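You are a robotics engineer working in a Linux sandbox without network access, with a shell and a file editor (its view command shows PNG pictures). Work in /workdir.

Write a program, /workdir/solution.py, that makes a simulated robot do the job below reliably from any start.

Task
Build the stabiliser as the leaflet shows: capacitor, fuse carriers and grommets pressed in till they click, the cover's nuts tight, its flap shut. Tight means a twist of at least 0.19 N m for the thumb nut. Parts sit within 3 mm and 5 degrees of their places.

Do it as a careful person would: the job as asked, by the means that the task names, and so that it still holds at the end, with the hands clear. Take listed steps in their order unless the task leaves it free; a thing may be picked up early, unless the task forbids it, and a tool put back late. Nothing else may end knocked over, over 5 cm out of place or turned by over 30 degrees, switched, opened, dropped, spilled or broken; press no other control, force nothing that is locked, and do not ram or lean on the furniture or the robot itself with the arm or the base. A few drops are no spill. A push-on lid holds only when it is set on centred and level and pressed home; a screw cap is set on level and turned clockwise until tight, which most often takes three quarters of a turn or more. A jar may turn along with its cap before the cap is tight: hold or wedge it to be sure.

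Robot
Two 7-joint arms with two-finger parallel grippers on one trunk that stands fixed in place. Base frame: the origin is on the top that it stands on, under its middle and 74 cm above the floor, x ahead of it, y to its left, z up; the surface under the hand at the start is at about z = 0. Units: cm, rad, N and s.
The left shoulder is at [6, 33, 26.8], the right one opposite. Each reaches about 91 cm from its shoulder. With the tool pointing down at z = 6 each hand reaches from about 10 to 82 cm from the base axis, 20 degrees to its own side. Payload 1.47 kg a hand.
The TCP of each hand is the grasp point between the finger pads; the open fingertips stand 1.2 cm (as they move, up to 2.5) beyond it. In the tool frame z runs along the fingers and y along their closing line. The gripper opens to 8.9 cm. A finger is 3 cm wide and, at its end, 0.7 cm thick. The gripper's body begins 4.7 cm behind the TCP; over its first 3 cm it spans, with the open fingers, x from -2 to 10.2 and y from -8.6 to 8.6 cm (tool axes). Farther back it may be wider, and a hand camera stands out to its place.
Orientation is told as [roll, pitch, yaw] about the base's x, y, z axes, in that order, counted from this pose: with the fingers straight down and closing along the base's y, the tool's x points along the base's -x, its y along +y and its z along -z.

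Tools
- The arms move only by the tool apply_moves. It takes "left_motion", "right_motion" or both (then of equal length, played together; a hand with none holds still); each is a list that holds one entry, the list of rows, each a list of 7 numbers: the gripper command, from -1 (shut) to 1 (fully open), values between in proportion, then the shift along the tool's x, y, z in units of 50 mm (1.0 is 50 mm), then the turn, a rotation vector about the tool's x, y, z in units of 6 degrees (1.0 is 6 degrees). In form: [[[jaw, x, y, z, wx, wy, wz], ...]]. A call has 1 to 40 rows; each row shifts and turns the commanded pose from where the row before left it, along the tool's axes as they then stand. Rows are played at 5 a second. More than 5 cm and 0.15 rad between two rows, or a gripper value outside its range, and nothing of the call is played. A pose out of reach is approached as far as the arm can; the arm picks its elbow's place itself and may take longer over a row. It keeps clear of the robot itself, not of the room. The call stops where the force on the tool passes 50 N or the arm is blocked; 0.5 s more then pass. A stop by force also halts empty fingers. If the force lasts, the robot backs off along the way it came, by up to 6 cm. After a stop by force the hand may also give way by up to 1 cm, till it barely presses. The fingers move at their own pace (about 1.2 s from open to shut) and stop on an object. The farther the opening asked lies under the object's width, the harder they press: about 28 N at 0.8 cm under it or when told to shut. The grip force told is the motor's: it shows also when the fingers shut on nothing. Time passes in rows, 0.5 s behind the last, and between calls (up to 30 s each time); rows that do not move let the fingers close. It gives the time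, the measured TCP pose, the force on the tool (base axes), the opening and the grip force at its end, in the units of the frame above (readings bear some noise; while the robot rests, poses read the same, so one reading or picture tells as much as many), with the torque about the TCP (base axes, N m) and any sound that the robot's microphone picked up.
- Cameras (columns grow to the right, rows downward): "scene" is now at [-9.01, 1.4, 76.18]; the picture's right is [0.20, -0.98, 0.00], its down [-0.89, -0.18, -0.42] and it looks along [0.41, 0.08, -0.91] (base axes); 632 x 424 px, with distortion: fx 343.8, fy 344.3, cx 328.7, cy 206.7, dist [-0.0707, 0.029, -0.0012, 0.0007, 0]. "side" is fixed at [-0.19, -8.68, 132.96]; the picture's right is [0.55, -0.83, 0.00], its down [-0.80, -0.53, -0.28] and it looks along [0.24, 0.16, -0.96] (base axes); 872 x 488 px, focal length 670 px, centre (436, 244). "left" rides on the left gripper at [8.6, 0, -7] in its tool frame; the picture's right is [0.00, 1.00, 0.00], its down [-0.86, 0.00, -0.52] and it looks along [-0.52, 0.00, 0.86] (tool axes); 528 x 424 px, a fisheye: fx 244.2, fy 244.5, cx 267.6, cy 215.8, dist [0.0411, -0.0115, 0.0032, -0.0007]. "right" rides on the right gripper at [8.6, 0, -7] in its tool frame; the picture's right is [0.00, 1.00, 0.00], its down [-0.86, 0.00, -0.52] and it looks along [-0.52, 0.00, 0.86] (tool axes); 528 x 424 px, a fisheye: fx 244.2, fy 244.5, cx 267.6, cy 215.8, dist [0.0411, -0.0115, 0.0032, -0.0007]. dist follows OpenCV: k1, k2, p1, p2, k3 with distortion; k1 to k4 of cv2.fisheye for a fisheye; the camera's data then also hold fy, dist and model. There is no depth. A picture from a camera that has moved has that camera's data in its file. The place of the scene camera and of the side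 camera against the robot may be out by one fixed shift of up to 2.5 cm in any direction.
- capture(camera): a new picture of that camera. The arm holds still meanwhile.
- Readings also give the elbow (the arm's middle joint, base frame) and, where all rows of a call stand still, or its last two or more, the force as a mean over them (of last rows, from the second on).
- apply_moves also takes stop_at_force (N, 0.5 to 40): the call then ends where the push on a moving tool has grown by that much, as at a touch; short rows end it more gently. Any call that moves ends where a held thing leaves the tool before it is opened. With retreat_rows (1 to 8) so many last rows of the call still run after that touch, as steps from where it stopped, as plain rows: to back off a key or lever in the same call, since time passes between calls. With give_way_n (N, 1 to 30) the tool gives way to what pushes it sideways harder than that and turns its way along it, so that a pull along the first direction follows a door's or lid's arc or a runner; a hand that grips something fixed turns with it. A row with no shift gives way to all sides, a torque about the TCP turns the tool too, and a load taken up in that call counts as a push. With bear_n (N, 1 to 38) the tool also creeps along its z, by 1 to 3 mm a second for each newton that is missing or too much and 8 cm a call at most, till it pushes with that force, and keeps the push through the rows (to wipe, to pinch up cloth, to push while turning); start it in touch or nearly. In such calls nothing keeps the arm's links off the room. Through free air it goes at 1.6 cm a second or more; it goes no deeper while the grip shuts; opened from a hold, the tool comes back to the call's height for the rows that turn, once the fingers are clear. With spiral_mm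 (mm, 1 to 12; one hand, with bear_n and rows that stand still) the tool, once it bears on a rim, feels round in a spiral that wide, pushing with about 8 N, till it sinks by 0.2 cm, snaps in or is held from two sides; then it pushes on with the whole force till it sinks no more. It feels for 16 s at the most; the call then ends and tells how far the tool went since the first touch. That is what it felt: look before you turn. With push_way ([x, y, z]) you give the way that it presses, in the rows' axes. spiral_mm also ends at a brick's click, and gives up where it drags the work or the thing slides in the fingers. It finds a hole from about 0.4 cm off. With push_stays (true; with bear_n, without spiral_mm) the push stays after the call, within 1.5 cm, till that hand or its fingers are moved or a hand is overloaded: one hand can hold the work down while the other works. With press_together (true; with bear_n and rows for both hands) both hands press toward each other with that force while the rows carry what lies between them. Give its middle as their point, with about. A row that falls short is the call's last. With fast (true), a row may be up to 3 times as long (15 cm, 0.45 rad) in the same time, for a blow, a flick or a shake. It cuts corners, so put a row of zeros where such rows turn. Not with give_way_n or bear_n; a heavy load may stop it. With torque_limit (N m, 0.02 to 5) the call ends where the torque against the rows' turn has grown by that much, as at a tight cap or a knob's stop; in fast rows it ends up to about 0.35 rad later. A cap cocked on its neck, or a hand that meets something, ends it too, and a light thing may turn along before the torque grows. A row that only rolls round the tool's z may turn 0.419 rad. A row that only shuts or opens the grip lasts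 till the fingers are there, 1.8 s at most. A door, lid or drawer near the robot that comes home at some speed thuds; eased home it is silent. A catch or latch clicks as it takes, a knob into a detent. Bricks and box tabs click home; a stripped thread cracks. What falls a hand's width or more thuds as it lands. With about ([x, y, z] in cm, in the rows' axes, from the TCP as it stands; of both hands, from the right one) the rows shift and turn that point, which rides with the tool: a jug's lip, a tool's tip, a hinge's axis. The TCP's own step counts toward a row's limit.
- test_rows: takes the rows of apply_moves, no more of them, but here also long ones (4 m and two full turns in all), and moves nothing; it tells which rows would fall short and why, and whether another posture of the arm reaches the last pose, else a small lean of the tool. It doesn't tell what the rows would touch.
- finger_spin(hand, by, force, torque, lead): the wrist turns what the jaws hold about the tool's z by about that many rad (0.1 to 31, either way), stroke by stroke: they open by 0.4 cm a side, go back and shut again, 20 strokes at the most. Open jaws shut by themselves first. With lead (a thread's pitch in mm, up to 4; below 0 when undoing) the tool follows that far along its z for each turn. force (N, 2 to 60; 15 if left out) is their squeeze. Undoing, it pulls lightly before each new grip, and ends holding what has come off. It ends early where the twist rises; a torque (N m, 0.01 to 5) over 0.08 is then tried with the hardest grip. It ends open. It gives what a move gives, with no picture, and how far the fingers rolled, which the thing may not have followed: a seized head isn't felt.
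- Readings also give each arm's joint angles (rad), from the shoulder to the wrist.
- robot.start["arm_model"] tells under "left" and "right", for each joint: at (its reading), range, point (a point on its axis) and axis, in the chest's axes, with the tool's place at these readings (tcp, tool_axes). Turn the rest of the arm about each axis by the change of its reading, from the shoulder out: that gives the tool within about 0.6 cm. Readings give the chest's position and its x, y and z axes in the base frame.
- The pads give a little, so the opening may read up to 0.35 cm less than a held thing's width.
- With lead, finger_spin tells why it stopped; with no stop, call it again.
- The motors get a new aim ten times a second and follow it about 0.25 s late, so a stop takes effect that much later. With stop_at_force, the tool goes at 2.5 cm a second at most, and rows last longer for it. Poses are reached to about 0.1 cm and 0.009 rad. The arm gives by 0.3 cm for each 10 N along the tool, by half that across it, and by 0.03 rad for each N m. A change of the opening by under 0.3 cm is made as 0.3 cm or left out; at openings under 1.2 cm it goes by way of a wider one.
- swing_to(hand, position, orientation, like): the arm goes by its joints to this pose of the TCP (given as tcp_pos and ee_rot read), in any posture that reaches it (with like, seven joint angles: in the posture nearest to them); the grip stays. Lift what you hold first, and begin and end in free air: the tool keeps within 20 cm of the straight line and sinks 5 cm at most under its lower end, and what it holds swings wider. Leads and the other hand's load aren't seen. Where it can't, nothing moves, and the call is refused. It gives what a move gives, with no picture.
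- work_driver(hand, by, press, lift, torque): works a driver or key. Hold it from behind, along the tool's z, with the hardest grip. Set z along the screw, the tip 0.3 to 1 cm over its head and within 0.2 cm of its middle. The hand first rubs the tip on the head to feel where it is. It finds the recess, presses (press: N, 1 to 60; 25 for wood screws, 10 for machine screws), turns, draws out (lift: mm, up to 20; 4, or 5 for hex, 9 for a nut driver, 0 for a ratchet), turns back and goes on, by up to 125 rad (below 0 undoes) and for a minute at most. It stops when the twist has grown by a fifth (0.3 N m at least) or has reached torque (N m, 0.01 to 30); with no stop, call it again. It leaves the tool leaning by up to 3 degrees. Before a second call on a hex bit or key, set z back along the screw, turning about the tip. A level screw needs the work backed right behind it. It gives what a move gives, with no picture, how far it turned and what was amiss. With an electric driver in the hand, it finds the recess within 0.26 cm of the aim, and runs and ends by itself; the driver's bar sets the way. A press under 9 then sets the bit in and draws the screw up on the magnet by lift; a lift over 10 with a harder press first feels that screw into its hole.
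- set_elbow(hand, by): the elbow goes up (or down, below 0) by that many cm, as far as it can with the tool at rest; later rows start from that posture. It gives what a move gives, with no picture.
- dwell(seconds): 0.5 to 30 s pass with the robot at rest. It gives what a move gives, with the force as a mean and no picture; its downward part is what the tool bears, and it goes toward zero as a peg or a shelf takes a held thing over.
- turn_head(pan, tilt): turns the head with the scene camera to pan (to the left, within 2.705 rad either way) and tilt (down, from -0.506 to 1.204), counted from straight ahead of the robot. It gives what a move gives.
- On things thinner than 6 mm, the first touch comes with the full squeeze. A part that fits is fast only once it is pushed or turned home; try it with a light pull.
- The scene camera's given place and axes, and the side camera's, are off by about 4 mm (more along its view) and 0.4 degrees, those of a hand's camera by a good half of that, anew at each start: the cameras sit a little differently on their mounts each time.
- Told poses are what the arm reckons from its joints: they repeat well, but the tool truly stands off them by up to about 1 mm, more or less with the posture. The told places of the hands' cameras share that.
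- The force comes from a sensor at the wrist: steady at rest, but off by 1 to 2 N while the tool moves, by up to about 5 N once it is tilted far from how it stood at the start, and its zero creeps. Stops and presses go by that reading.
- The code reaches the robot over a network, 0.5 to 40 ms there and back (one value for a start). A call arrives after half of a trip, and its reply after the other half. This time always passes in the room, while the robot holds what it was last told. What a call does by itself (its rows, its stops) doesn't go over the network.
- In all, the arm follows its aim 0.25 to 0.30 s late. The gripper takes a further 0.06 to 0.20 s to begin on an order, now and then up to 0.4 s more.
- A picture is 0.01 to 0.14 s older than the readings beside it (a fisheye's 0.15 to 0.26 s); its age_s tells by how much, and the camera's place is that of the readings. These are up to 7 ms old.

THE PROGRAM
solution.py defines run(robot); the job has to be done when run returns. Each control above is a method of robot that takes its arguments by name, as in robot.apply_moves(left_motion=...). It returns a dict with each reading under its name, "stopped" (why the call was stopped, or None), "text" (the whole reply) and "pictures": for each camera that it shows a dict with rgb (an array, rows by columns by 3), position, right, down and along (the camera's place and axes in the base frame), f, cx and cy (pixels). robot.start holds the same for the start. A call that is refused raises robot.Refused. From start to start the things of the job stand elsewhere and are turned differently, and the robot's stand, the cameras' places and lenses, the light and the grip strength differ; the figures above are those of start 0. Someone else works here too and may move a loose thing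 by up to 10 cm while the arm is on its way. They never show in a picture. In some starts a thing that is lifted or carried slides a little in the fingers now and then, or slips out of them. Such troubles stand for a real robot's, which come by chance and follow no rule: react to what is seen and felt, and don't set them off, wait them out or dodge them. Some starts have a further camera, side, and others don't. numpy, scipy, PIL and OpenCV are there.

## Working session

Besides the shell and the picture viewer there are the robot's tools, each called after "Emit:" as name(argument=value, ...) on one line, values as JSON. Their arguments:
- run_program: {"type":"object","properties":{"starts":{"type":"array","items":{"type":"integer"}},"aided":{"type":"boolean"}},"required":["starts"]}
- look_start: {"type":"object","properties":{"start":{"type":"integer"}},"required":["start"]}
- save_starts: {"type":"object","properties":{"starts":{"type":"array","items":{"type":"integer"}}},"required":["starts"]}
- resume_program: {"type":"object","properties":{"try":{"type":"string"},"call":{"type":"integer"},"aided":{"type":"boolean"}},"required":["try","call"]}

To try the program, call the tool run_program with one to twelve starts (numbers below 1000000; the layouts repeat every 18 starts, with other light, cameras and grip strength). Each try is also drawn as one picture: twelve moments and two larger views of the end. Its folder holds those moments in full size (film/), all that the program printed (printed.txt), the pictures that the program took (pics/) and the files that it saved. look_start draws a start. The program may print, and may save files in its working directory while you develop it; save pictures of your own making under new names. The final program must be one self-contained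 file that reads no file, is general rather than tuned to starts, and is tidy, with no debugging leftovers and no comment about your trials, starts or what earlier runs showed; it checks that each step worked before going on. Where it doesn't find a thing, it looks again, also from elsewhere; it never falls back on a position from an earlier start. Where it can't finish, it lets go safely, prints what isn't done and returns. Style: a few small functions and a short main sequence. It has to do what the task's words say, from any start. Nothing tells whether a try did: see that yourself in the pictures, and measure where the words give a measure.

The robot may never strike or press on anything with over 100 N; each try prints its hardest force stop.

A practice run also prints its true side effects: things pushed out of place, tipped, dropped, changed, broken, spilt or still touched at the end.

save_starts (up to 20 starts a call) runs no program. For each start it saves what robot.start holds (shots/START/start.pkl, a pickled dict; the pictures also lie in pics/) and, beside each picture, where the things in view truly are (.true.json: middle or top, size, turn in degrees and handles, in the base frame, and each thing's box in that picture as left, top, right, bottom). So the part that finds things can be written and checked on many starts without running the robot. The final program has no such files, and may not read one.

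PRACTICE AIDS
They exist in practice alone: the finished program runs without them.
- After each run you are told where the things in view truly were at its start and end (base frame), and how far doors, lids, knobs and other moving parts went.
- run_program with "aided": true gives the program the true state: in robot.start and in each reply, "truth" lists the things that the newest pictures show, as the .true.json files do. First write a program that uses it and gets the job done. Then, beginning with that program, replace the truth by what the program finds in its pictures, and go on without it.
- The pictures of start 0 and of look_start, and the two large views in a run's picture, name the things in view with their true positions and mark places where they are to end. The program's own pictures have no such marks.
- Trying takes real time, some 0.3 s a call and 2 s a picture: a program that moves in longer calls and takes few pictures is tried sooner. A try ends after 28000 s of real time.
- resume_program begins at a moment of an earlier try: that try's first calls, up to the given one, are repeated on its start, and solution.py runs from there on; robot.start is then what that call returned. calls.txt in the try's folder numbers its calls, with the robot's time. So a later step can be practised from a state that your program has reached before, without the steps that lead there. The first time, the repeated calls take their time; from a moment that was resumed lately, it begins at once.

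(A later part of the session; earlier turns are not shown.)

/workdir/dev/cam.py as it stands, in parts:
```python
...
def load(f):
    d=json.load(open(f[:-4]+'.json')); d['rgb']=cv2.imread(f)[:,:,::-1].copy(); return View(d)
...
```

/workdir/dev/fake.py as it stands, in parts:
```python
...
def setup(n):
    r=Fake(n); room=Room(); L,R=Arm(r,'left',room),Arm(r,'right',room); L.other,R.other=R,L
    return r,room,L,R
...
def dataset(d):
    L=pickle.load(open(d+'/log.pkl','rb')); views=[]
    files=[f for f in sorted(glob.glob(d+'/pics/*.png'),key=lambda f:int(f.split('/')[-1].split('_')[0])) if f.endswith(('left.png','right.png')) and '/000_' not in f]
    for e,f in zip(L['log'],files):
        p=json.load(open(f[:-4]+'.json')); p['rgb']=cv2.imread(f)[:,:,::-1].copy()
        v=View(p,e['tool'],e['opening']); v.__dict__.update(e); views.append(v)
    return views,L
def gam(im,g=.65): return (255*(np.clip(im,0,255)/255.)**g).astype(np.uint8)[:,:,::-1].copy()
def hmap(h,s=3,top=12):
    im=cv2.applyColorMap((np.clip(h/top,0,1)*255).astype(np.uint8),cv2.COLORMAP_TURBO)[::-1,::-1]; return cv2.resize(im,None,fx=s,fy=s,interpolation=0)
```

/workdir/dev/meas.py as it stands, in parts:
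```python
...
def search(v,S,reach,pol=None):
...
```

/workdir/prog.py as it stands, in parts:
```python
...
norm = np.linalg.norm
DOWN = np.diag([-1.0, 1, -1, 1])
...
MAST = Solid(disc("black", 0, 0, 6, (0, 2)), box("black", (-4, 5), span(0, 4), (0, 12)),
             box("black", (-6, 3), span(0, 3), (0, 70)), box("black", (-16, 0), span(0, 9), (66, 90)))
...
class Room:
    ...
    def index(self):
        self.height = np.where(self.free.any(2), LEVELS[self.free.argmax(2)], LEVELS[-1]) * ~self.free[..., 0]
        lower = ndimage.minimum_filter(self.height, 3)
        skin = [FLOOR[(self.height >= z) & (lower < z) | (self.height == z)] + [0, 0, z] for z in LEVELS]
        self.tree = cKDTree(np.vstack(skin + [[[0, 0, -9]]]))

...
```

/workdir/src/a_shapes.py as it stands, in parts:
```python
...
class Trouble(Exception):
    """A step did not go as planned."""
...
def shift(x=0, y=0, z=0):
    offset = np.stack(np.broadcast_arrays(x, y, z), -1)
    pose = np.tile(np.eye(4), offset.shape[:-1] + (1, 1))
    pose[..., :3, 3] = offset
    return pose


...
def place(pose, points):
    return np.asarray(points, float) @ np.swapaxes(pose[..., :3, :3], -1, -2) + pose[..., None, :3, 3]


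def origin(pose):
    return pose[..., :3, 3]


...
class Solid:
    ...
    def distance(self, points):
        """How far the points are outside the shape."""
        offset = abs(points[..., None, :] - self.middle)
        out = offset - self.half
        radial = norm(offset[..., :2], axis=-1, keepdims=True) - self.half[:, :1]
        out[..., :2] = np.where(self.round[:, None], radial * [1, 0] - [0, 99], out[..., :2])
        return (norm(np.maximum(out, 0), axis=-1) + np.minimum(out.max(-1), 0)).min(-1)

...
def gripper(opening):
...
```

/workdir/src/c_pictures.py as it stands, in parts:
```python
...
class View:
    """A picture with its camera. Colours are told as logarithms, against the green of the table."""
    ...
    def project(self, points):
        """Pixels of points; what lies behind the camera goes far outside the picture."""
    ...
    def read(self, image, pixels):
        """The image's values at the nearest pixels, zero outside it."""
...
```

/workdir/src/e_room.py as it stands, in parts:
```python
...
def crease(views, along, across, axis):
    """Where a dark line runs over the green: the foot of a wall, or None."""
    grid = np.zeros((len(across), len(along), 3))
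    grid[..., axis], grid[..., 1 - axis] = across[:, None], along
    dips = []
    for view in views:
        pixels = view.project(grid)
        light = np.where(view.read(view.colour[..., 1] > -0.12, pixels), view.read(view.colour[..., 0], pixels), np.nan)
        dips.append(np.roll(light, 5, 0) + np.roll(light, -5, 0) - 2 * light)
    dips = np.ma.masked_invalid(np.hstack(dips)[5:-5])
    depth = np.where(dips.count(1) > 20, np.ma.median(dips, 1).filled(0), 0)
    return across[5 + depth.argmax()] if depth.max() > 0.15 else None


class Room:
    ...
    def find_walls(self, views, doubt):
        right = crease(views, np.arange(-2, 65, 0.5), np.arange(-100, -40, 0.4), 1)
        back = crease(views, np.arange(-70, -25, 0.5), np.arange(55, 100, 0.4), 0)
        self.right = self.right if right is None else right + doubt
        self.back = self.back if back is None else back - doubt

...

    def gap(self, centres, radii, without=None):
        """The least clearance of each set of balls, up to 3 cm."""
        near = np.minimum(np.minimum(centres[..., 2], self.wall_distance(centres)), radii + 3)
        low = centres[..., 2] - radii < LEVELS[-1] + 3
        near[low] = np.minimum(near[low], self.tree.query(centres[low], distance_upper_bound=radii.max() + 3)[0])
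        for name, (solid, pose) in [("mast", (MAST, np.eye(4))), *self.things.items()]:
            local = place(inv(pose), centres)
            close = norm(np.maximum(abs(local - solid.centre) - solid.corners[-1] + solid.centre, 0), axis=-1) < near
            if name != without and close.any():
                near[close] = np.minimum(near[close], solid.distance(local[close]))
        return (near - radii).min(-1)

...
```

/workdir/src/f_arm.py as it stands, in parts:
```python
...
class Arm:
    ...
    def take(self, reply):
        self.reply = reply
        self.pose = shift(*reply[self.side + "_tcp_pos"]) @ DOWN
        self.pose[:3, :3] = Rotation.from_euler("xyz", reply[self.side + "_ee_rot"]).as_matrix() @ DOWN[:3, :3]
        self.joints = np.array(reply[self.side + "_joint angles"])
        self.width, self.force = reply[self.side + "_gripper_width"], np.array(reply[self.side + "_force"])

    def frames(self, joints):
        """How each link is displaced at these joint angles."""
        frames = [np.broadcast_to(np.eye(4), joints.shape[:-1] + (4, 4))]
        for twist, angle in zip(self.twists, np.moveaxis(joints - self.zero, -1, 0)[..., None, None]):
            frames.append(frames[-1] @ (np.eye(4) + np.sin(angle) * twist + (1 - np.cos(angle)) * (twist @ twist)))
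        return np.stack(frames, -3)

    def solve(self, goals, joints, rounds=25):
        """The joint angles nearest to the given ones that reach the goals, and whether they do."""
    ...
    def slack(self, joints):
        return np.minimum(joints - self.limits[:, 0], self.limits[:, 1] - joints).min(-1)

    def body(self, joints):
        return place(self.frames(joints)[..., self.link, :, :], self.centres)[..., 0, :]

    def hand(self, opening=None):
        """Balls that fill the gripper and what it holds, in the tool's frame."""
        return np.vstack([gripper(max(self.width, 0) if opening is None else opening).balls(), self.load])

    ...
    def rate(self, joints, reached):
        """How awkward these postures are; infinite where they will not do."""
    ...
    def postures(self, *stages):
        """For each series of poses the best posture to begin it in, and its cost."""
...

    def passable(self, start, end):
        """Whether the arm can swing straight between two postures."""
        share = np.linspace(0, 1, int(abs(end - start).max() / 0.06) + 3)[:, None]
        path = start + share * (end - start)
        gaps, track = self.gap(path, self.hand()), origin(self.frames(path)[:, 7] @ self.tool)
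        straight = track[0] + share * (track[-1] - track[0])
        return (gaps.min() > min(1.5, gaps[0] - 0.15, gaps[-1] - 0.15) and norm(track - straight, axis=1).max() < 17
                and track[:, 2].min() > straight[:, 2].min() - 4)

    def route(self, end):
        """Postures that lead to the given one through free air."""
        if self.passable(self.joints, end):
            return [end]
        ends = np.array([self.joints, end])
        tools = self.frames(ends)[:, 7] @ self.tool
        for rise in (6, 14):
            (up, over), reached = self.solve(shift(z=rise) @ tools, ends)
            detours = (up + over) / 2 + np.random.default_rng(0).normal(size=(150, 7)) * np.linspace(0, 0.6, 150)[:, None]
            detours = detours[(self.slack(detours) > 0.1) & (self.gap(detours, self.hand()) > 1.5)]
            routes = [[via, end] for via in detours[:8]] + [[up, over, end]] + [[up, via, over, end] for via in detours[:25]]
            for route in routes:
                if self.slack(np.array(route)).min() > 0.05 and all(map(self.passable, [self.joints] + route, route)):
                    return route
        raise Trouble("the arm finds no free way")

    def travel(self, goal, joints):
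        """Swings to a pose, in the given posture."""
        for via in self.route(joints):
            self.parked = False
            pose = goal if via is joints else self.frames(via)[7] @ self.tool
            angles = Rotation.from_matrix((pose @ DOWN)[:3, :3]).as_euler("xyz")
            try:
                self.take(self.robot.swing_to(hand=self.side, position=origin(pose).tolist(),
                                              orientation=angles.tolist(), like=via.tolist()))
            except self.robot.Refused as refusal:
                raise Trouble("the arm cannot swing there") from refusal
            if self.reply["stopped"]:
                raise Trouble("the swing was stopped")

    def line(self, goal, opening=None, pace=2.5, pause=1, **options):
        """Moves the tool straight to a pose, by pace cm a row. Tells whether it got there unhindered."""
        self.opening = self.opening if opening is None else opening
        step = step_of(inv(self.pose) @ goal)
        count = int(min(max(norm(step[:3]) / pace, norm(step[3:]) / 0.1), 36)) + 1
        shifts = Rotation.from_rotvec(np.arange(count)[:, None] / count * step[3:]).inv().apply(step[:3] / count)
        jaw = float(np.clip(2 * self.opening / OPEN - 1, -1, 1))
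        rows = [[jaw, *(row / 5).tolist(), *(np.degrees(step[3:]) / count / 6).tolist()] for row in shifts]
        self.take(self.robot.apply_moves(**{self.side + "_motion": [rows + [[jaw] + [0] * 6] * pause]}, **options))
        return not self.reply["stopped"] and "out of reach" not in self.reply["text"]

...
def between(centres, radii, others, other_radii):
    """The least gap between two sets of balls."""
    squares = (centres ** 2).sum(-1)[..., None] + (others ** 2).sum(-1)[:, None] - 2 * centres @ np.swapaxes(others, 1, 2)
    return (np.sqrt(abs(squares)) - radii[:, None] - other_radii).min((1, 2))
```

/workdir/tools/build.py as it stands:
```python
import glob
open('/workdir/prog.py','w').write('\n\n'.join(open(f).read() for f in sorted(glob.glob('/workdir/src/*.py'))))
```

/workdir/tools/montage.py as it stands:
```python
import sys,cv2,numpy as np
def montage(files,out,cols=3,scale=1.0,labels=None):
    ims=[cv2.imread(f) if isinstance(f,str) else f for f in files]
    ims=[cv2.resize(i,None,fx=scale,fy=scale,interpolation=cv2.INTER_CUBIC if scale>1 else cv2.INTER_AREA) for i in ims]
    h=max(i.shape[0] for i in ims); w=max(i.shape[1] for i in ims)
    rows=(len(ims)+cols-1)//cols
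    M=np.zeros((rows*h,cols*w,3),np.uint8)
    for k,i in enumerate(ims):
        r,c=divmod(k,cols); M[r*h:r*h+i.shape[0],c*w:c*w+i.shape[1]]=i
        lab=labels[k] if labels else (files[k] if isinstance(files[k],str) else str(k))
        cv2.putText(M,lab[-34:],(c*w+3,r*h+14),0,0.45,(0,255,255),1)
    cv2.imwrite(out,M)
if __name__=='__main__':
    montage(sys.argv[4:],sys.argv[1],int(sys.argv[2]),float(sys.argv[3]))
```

```bash
cd /workdir
grep -c . runs/013*/log.txt; grep -h -i -E "trouble|refus|STOP|leant" runs/013*/log.txt | cut -c1-260; grep -h -o "dq=[0-9.]*" runs/013*/log.txt | sort | uniq -c | tail -12
```

```text
runs/013_start18/log.txt:96
runs/013_start19/log.txt:62
runs/013_start20/log.txt:90
runs/013_start24/log.txt:85
runs/013_start26/log.txt:90
runs/013_start27/log.txt:89
runs/013_start28/log.txt:93
runs/013_start30/log.txt:95
runs/013_start31/log.txt:87
runs/013_start32/log.txt:88
runs/013_start33/log.txt:91
runs/013_start35/log.txt:86
#37 swing r t=52.0 p=[27.56, -28.5, 23.0] F=[0.2, 0.2, -0.2] w=8.88 dq=0.54 q=[ 0.27 -0.65  0.05  2.58 -0.09  1.49  0.45]  STOP stopped (right hand): the arm was blocked (forearm on something outsid ['the right forearm leant on something, up to 55 N', 'stopped
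#38 swing r t=54.3 p=[27.21, -26.93, 22.69] F=[0.2, 0.2, -0.3] w=8.88 dq=2.73 q=[ 0.29 -0.64  0.07  2.58 -0.06  1.48  0.16]  STOP stopped (right hand): the arm was blocked (forearm on something outsid ['the right forearm leant on something, up to 26 N', 'stopp
#31 swing r t=47.5 p=[27.35, -28.37, 18.37] F=[-0.2, -0.2, -0.2] w=8.88 dq=2.98 q=[ 0.29 -0.61  0.03  2.69 -0.1   1.35  0.44]  STOP stopped (right hand): the arm was blocked (forearm on something outsid ['the right forearm leant on something, up to 57 N', 'sto
#32 swing r t=48.9 p=[27.03, -26.85, 18.55] F=[-0.2, 0.0, -0.1] w=8.88 dq=2.77 q=[ 0.38 -0.61  0.    2.68 -0.09  1.35  0.2 ]  STOP stopped (right hand): the arm was blocked (forearm on something outsid ['the right forearm leant on something, up to 19 N', 'stop
#33 swing r t=51.9 p=[26.98, -26.92, 18.57] F=[0.0, -0.1, 0.0] w=8.88 dq=2.76 q=[ 0.31 -0.61  0.06  2.68 -0.07  1.36  0.14]  STOP stopped (right hand): the arm was blocked (forearm on something outsid ['the right forearm leant on something, up to 53 N', 'stopp
#34 swing r t=54.1 p=[26.75, -25.82, 18.67] F=[-0.2, 0.0, 0.0] w=8.88 dq=2.34 q=[ 0.33 -0.59  0.05  2.66 -0.02  1.36 -0.13]  STOP stopped (right hand): the arm was blocked (forearm on something outsid ['the right forearm leant on something, up to 103 N', 'stop
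#35 swing r t=56.1 p=[26.6, -25.01, 19.06] F=[0.0, -0.1, 0.0] w=8.88 dq=2.25 q=[ 0.33 -0.6   0.07  2.66 -0.01  1.37 -0.27]  STOP stopped (right hand): the arm was blocked (forearm on something outsid ['the right forearm leant on something, up to 52 N', 'stoppe
trouble thumb nut [  0.8 -18.7   0.7] no arm can get there
#80 swing_to REFUSED it found no way there; nothing moved {'position': array([-1.86, 20.56, 17.4 ]), 'like': array([ 1.87, -0.71,  0.45,  2.76,  0.06,  1.54,  2.66])}
trouble fuse carrier [ 3.9 23.9  1. ] no arm can get there
trouble cable grommet [11.9  0.9  1.2] no arm can get there
trouble cable grommet [35.4  5.3  1.2] no arm can get there
      2 dq=0.21
      2 dq=0.22
      1 dq=0.25
      1 dq=0.33
      1 dq=0.54
      1 dq=2.25
      1 dq=2.34
      1 dq=2.73
      1 dq=2.76
      1 dq=2.77
      1 dq=2.98
      1 dq=3.48
```

```bash
cd /workdir; grep -l leant runs/013*/log.txt; grep -H walls runs/013*/log.txt | cut -c10-80 | awk '{printf "%s %.1f %.1f; ", $1,$2,$3}'; echo; for d in 18 19; do grep -B3 -m1 leant runs/013_start$d/log.txt | cut -c1-170; done; tail -14 runs/013_start35/log.txt | cut -c1-150; python - <<'E'
import sys; sys.path.insert(0,'dev')
from fake import *
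r,room,L,R=setup(0)
for q in ([0.27,-0.65,0.05,2.58,-0.09,1.49,0.45],[0.29,-0.61,0.03,2.69,-0.1,1.35,0.44],[0.33,-0.6,0.07,2.66,-0.01,1.37,-0.27],[0.443,-0.829,-0.155,2.662,-0.127,1.312,-2.777]):
    y=R.body(np.array(q))[:,1]-R.radii; print(y.min(),R.link[y.argmin()])
E
```

```text
runs/013_start18/log.txt
runs/013_start19/log.txt
start18/log.txt:walls -82.7 78.9; start18/log.txt:walls -48.7 79.7; start19/log.txt:walls -89.9 78.1; start19/log.txt:walls -48.7 79.7; start20/log.txt:walls -55.9 78.5; start20/log.txt:walls -58.7 78.5; start24/log.txt:walls -77.9 68.1; start24/log.txt:walls -79.1 79.7; start26/log.txt:walls -55.5 76.9; start26/log.txt:walls -59.1 79.7; start27/log.txt:walls -55.1 76.9; start27/log.txt:walls -59.1 78.9; start28/log.txt:walls -67.5 78.9; start28/log.txt:walls -69.1 79.3; start30/log.txt:walls -55.9 77.7; start30/log.txt:walls -59.1 79.7; start31/log.txt:walls -94.3 72.5; start31/log.txt:walls -53.9 74.1; start32/log.txt:walls -57.5 79.3; start32/log.txt:walls -59.1 79.3; start33/log.txt:walls -59.1 78.5; start33/log.txt:walls -58.3 78.1; start35/log.txt:walls -57.5 69.3; start35/log.txt:walls -58.7 69.3; 
#34 capture right (52s)
#35 swing r t=47.4 p=[30.56, -37.65, 19.1] F=[0.1, 0.1, 0.0] w=8.88 dq=0.01 q=[ 0.15 -0.56 -0.05  2.66 -0.36  1.31  2.35]   
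#36 capture right (55s)
#37 swing r t=52.0 p=[27.56, -28.5, 23.0] F=[0.2, 0.2, -0.2] w=8.88 dq=0.54 q=[ 0.27 -0.65  0.05  2.58 -0.09  1.49  0.45]  STOP stopped (right hand): the arm was blocked 
#28 swing r t=40.5 p=[40.67, -36.86, 26.4] F=[0.0, -0.4, -0.1] w=8.88 dq=0.06 q=[ 0.3  -0.18 -0.14  2.14 -0.4   1.54  2.34]   
#29 swing r t=42.6 p=[30.58, -37.66, 19.1] F=[-0.1, -0.3, 0.1] w=8.88 dq=0.01 q=[ 0.16 -0.56 -0.05  2.66 -0.36  1.31  2.35]   
#30 capture right (50s)
#31 swing r t=47.5 p=[27.35, -28.37, 18.37] F=[-0.2, -0.2, -0.2] w=8.88 dq=2.98 q=[ 0.29 -0.61  0.03  2.69 -0.1   1.35  0.44]  STOP stopped (right hand): the arm was bloc
#70 swing l t=115.8 p=[34.09, -13.0, 19.2] F=[-0.3, 0.5, -0.3] w=8.87 dq=0.03 q=[ 1.05  0.26 -0.03  1.82  0.01  1.06 -1.6 ]   
#71 capture left (137s)
#72 swing l t=117.1 p=[34.07, -12.99, 25.21] F=[-0.1, 0.3, -0.3] w=8.87 dq=0.01 q=[ 1.04  0.21 -0.01  1.71  0.    1.22 -1.59]   
#73 swing l t=118.8 p=[26.16, 3.52, 20.64] F=[0.0, 0.5, 0.0] w=8.87 dq=0.02 q=[ 0.99 -0.36 -0.02  2.46 -0.01  1.04 -1.64]   
#74 swing l t=119.8 p=[26.06, 3.54, 14.57] F=[0.2, 0.4, -0.5] w=8.87 dq=0.01 q=[ 0.99 -0.26 -0.01  2.57 -0.01  0.84 -1.64]   
#75 capture left (141s)
#76 swing l t=124.3 p=[25.55, 3.13, 14.59] F=[-0.2, 0.7, -0.3] w=8.87 dq=0.08 q=[ 0.92 -0.26  0.08  2.57  0.03  0.83  1.49]   
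#77 capture left (162s)
#78 swing l t=126.5 p=[25.51, 3.04, 20.58] F=[-0.7, 0.7, -0.3] w=8.87 dq=0.01 q=[ 0.91 -0.36  0.08  2.46  0.03  1.03  1.49]   
#79 swing l t=130.6 p=[2.67, 21.36, 49.52] F=[-0.6, 1.0, 0.2] w=8.87 dq=3.48 q=[ 1.16 -0.89  0.4   1.84  3.06 -1.66 -1.11]   
#80 swing_to REFUSED it found no way there; nothing moved {'position': array([-1.86, 20.56, 17.4 ]), 'like': array([ 1.87, -0.71,  0.45,  2.76,  0.06,
trouble fuse carrier [ 3.9 23.9  1. ] no arm can get there
trouble cable grommet [11.9  0.9  1.2] no arm can get there
trouble cable grommet [35.4  5.3  1.2] no arm can get there
-50.02218298953569 4
-50.067712086284274 4
-50.079422267575865 4
-55.05479136274113 4
```

```bash
cd /workdir; cat > /tmp/w.py <<'E'
import sys; sys.path.insert(0,'dev')
from fake import *
import re
def ld(f):
    p=json.load(open(f[:-4]+'.json')); p['rgb']=cv2.imread(f)[:,:,::-1].copy(); return View(p)
def prof(views,along,across,axis):
    grid = np.zeros((len(across), len(along), 3))
    grid[..., axis], grid[..., 1 - axis] = across[:, None], along
    dips = []
    for view in views:
        pixels = view.project(grid)
        light = np.where(view.read((view.colour[..., 1] > -0.12)&view.clear, pixels), view.read(view.colour[..., 0], pixels), np.nan)
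        dips.append(np.roll(light, 5, 0) + np.roll(light, -5, 0) - 2 * light)
    dips = np.ma.masked_invalid(np.hstack(dips)[5:-5])
    return np.where(dips.count(1) > 20, np.ma.median(dips, 1).filled(0), 0)
for d in sorted(glob.glob('runs/01[23]_*')):
    vs=[ld(d+'/pics/000_scene.png'),ld(d+'/pics/002_scene.png')]
    ac=np.arange(-100,-38,.4); p=prof(vs,np.arange(-2,65,.5),ac,1); ac=ac[5:-5]
    pk=[i for i in range(1,len(p)-1) if p[i]==p[max(0,i-6):i+7].max() and p[i]>.06]
    print(d[5:],[(round(ac[i],1).item(),round(p[i],2).item()) for i in pk[::-1]])
r,room,L,R=setup(0); room.free[:]=True; room.index()
for f in sorted(glob.glob('runs/013*/log.txt')+glob.glob('runs/012*/printed.txt')):
    for l in open(f):
        m=re.search(r'swing (.) .*p=(\[.*?\]) F.*dq=([\d.]+) q=\[(.*?)\]',l)
        if m and float(m[3])>.13 and 'STOP' not in l:
            a=L if m[1]=='l' else R; q=np.array(m[4].split(),float)[None]
            balls=gripper(8.8).balls(); body,tips=a.body(q),place(a.frames(q)[:,7]@a.tool,balls[:,:3])
            c,rr=np.concatenate([body,tips],1),np.r_[a.radii,balls[:,3]]; outer=np.r_[a.link>=6,np.ones(len(balls),bool)]
            print(f[5:16],m[1],m[2],'dq',m[3],q[0],'self',between(c[:,outer],rr[outer],body[:,a.link<=2],a.radii[a.link<=2]),'mast',(MAST.distance(c)-rr).min().round(1))
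E
python /tmp/w.py
```

```text
012_start21 [(-50.4, 0.6600000262260437)]
012_start23 [(-64.8, 0.6100000143051147)]
013_start18 [(-47.6, 0.6299999952316284), (-85.2, 0.6899999976158142)]
013_start19 [(-51.2, 0.6600000262260437), (-92.4, 0.75)]
013_start20 [(-58.4, 0.6600000262260437)]
013_start24 [(-80.4, 0.5699999928474426)]
013_start26 [(-58.0, 0.6399999856948853)]
013_start27 [(-57.6, 0.6600000262260437)]
013_start28 [(-70.0, 0.5099999904632568)]
013_start30 [(-58.4, 0.6800000071525574)]
013_start31 [(-53.6, 0.6800000071525574), (-96.8, 0.7300000190734863)]
013_start32 [(-45.2, 0.07000000029802322), (-60.0, 0.5899999737739563)]
013_start33 [(-61.6, 0.5600000023841858)]
013_start35 [(-60.0, 0.5400000214576721)]
012_start21 r [18.48, 13.03, 22.81] dq 0.24 [ 1.06  0.02  0.24  2.01 -0.01  1.1  -1.83] self [27.25] mast 5.4
012_start21 r [18.79, 11.78, 22.79] dq 0.25 [ 1.04 -0.01  0.25  2.06  0.01  1.09 -2.38] self [26.39] mast 5.6
012_start21 l [-3.45, 25.73, 44.18] dq 0.88 [ 1.83 -1.03  0.56  2.1  -0.17  2.13  0.81] self [11.16] mast 13.6
012_start21 l [27.99, 22.37, 49.56] dq 0.18 [-0.07 -0.75  0.54  1.88 -0.21  1.86 -2.6 ] self [18.39] mast 4.9
012_start23 l [6.79, 29.97, 59.93] dq 0.62 [ 0.83 -0.95 -0.25  1.53  0.38  2.38  1.96] self [18.5] mast 18.5
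012_start23 l [11.8, 31.36, 43.18] dq 1.02 [ 0.75 -1.25 -0.21  2.18  0.03  2.16 -1.14] self [9.06] mast 18.1
013_start18 r [23.09, -3.44, 23.14] dq 0.21 [ 1.24 -0.06  0.11  2.14 -0.42  1.58  2.51] self [21.93] mast 3.7
013_start18 r [23.18, -3.46, 17.23] dq 0.22 [ 1.22  0.02  0.12  2.23 -0.44  1.43  2.57] self [21.75] mast 4.2
013_start18 r [35.31, -2.63, 12.98] dq 0.15 [ 0.66 -0.02  0.14  2.37 -0.    0.79 -0.76] self [21.8] mast 16.9
013_start18 r [35.44, -2.03, 12.96] dq 0.19 [ 0.62  0.    0.19  2.35 -0.01  0.8   2.39] self [21.79] mast 16.8
013_start19 r [23.11, -3.55, 17.09] dq 0.33 [ 1.11  0.02  0.23  2.23 -0.44  1.43  2.57] self [21.76] mast 4.2
013_start19 r [53.08, -24.14, 30.71] dq 0.15 [ 0.58  0.09 -0.22  1.73 -0.35  1.46  2.33] self [29.71] mast 16.8
013_start19 r [25.74, 11.5, 19.03] dq 0.17 [ 0.99  0.1   0.17  2.04 -0.02  1.01  1.7 ] self [27.22] mast 9.5
013_start19 r [25.78, 11.46, 19.06] dq 0.17 [ 0.98  0.1   0.17  2.04 -0.02  1.01  1.7 ] self [27.22] mast 9.8
013_start20 r [41.32, -6.0, 19.35] dq 0.15 [ 0.5  -0.04  0.15  2.19  0.01  0.99  2.22] self [24.89] mast 17.1
013_start20 r [41.29, -6.02, 13.37] dq 0.15 [ 0.5   0.04  0.15  2.28 -0.01  0.82  2.23] self [23.31] mast 16.8
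013_start27 l [39.99, 24.11, 17.23] dq 0.16 [ 0.55 -0.05  0.04  2.32 -0.55  1.32  2.43] self [20.79] mast 17.2
013_start27 l [27.02, -0.14, 18.87] dq 0.14 [ 0.7  -0.08  0.19  2.23  0.24  1.18 -2.37] self [24.24] mast 15.1
013_start28 r [44.51, -18.83, 13.15] dq 0.22 [ 0.13 -0.06  0.22  2.4   0.02  0.79 -2.28] self [20.71] mast 16.4
013_start28 l [23.09, -5.51, 19.2] dq 0.15 [ 1.01 -0.12  0.14  2.28  0.02  0.98  1.66] self [23.41] mast 9.4
013_start30 r [41.0, -12.86, 12.97] dq 0.15 [ 0.37 -0.08  0.15  2.44  0.02  0.78  1.55] self [20.35] mast 16.7
013_start30 l [49.42, 25.35, 12.82] dq 0.15 [ 0.19 -0.03 -0.08  2.44  0.37  0.61 -1.23] self [22.47] mast 16.4
013_start31 r [20.07, 6.67, 19.16] dq 0.15 [ 1.08 -0.12  0.15  2.28  0.02  0.98  1.22] self [23.36] mast 6.9
013_start31 r [38.18, -2.96, 13.29] dq 0.14 [ 0.61  0.03  0.14  2.3  -0.01  0.81  1.8 ] self [23.03] mast 17.0
013_start32 l [20.42, -10.28, 19.18] dq 0.17 [ 1.08 -0.    0.17  2.15  0.    0.99  2.81] self [25.41] mast 6.7
013_start32 l [20.72, -11.83, 19.2] dq 0.25 [ 1.01  0.05  0.25  2.09 -0.01  1.    0.22] self [25.85] mast 6.6
013_start33 r [40.98, -6.88, 31.91] dq 0.21 [ 1.01 -0.04 -0.22  1.82 -0.27  1.51  2.19] self [29.28] mast 16.1
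013_start33 l [39.49, 6.9, 14.01] dq 0.20 [ 0.55  0.04 -0.11  2.31  0.62  0.97 -2.13] self [25.34] mast 17.0
013_start35 l [2.67, 21.36, 49.52] dq 3.48 [ 1.16 -0.89  0.4   1.84  3.06 -1.66 -1.11] self [10.04] mast 9.0
```

```bash
cd /workdir
python - <<'E'
s=open('src/e_room.py').read()
s=s.replace('''"""Where a dark line runs over the green: the foot of a wall, or None."""''','''"""The first place across at which a dark line runs over the green: the foot of a wall, or None."""''')
s=s.replace("view.read(view.colour[..., 1] > -0.12, pixels)","view.read((view.colour[..., 1] > -0.12) & view.clear, pixels)")
s=s.replace('''    return across[5 + depth.argmax()] if depth.max() > 0.15 else None
''','''    first = np.argmax(depth > 0.3)
    return across[5 + first + depth[first:first + 8].argmax()] if depth[first] > 0.3 else None
''').replace("np.arange(-100, -40, 0.4)","np.arange(-40, -100, -0.4)")
open('src/e_room.py','w').write(s)
s=open('src/f_arm.py').read()
a=s.index("    def passable"); b=s.index("    def line(")
s=s[:a]+'''    def passable(self, start, end):
        """Whether the arm can swing straight between two postures."""
        share = np.linspace(0, 1, int(abs(end - start).max() / 0.06) + 3)[:, None]
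        path = start + share * (end - start)
        gaps, track = self.gap(path, self.hand()), origin(self.frames(path)[:, 7] @ self.tool)
        straight = track[0] + share * (track[-1] - track[0])
        return (gaps.min() > min(1.2, gaps[0] - 0.15, max(gaps[-1], 0) - 0.15)
                and norm(track - straight, axis=1).max() < 17 and track[:, 2].min() > straight[:, 2].min() - 4)

    def route(self, end):
        """Postures that lead to the given one through free air."""
        if self.passable(self.joints, end):
            return [end]
        ends = np.array([self.joints, end])
        tools = self.frames(ends)[:, 7] @ self.tool
        scatter = np.random.default_rng(0).normal(size=(200, 7)) * [0.5, 0.3, 0.3, 0.3, 0.1, 0.3, 0.3] * np.linspace(0, 1.2, 200)[:, None]
        for rise in (5, 12):
            (up, over), _ = self.solve(shift(z=rise) @ tools, ends)
            vias = (up + over) / 2 + scatter
            vias = vias[(self.rate(vias, True) < 2.2) & (self.gap(vias, self.hand()) > 1.2)]
            for route in [[via, end] for via in vias[:6]] + [[up, over, end]] + [[up, via, over, end] for via in vias[:20]]:
                if self.slack(np.array(route)).min() > 0.05 and all(map(self.passable, [self.joints] + route, route)):
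                    return route
        raise Trouble("the arm finds no free way")

    def swing(self, joints, pose=None):
        pose = self.frames(joints)[7] @ self.tool if pose is None else pose
        angles = Rotation.from_matrix((pose @ DOWN)[:3, :3]).as_euler("xyz")
        try:
            self.take(self.robot.swing_to(hand=self.side, position=origin(pose).tolist(),
                                          orientation=angles.tolist(), like=joints.tolist()))
        except self.robot.Refused as refusal:
            raise Trouble("the arm cannot swing there") from refusal
        self.parked = False

    def travel(self, goal, joints):
        """Swings to a pose, in the given posture. Where the arm meets something it goes back a stage."""
        for via in self.route(joints):
            before = self.joints
            self.swing(via, goal if via is joints else None)
            if self.reply["stopped"] and "blocked" in self.reply["stopped"]:
                self.room.give_way(self.body(self.joints), self.radii)
                self.swing(before)
                raise Trouble("the arm met something")
            if self.reply["stopped"] or norm(self.body(self.joints) - self.body(via), axis=1).max() > 4:
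                raise Trouble("the swing went amiss")

'''+s[b:]
open('src/f_arm.py','w').write(s)
s=open('src/e_room.py').read()
s=s.replace('''    def gap(self, centres''','''    def give_way(self, centres, radii):
        """Takes the side wall to be nearer than thought if an arm was stopped close to it."""
        reach = (centres[:, 1] - radii).min()
        if reach < self.right + 5:
            self.right = max(self.right, reach) + 1.5

    def gap(self, centres''')
open('src/e_room.py','w').write(s)
E
python tools/build.py; python - <<'E'
import sys; sys.path.insert(0,'dev')
from fake import *
rows={k:[] for k in('capacitor','fuse carrier','cable grommet','thumb nut')}
for d in sorted(glob.glob('runs/01[23]_*')):
    if not glob.glob(d+'/log.pkl'): continue
    views,L=dataset(d)
    for k in rows:
        vs=[v for v in views if v.tag==k]
        for v in (vs[:1]+vs[-1:] if vs else views[:2]):
            c=min((v.project(np.array(t['centre'])) for t in L['truth'] if t['name']==k),key=lambda c:norm(c-[267,250]))
            A=np.array([[1.7,0,1.7*(42-c[0])],[0,1.7,1.7*(42-c[1])]]); rows[k].append(gam(cv2.warpAffine(v.rgb,A,(143,143),flags=cv2.INTER_CUBIC),.7))
ims=[i for k in rows for j in (0,1) for i in rows[k][j::2]]
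montage(ims,'v/m.png',len(ims)//8,1,labels=['']*len(ims))
E
```

```text
(no output)
```

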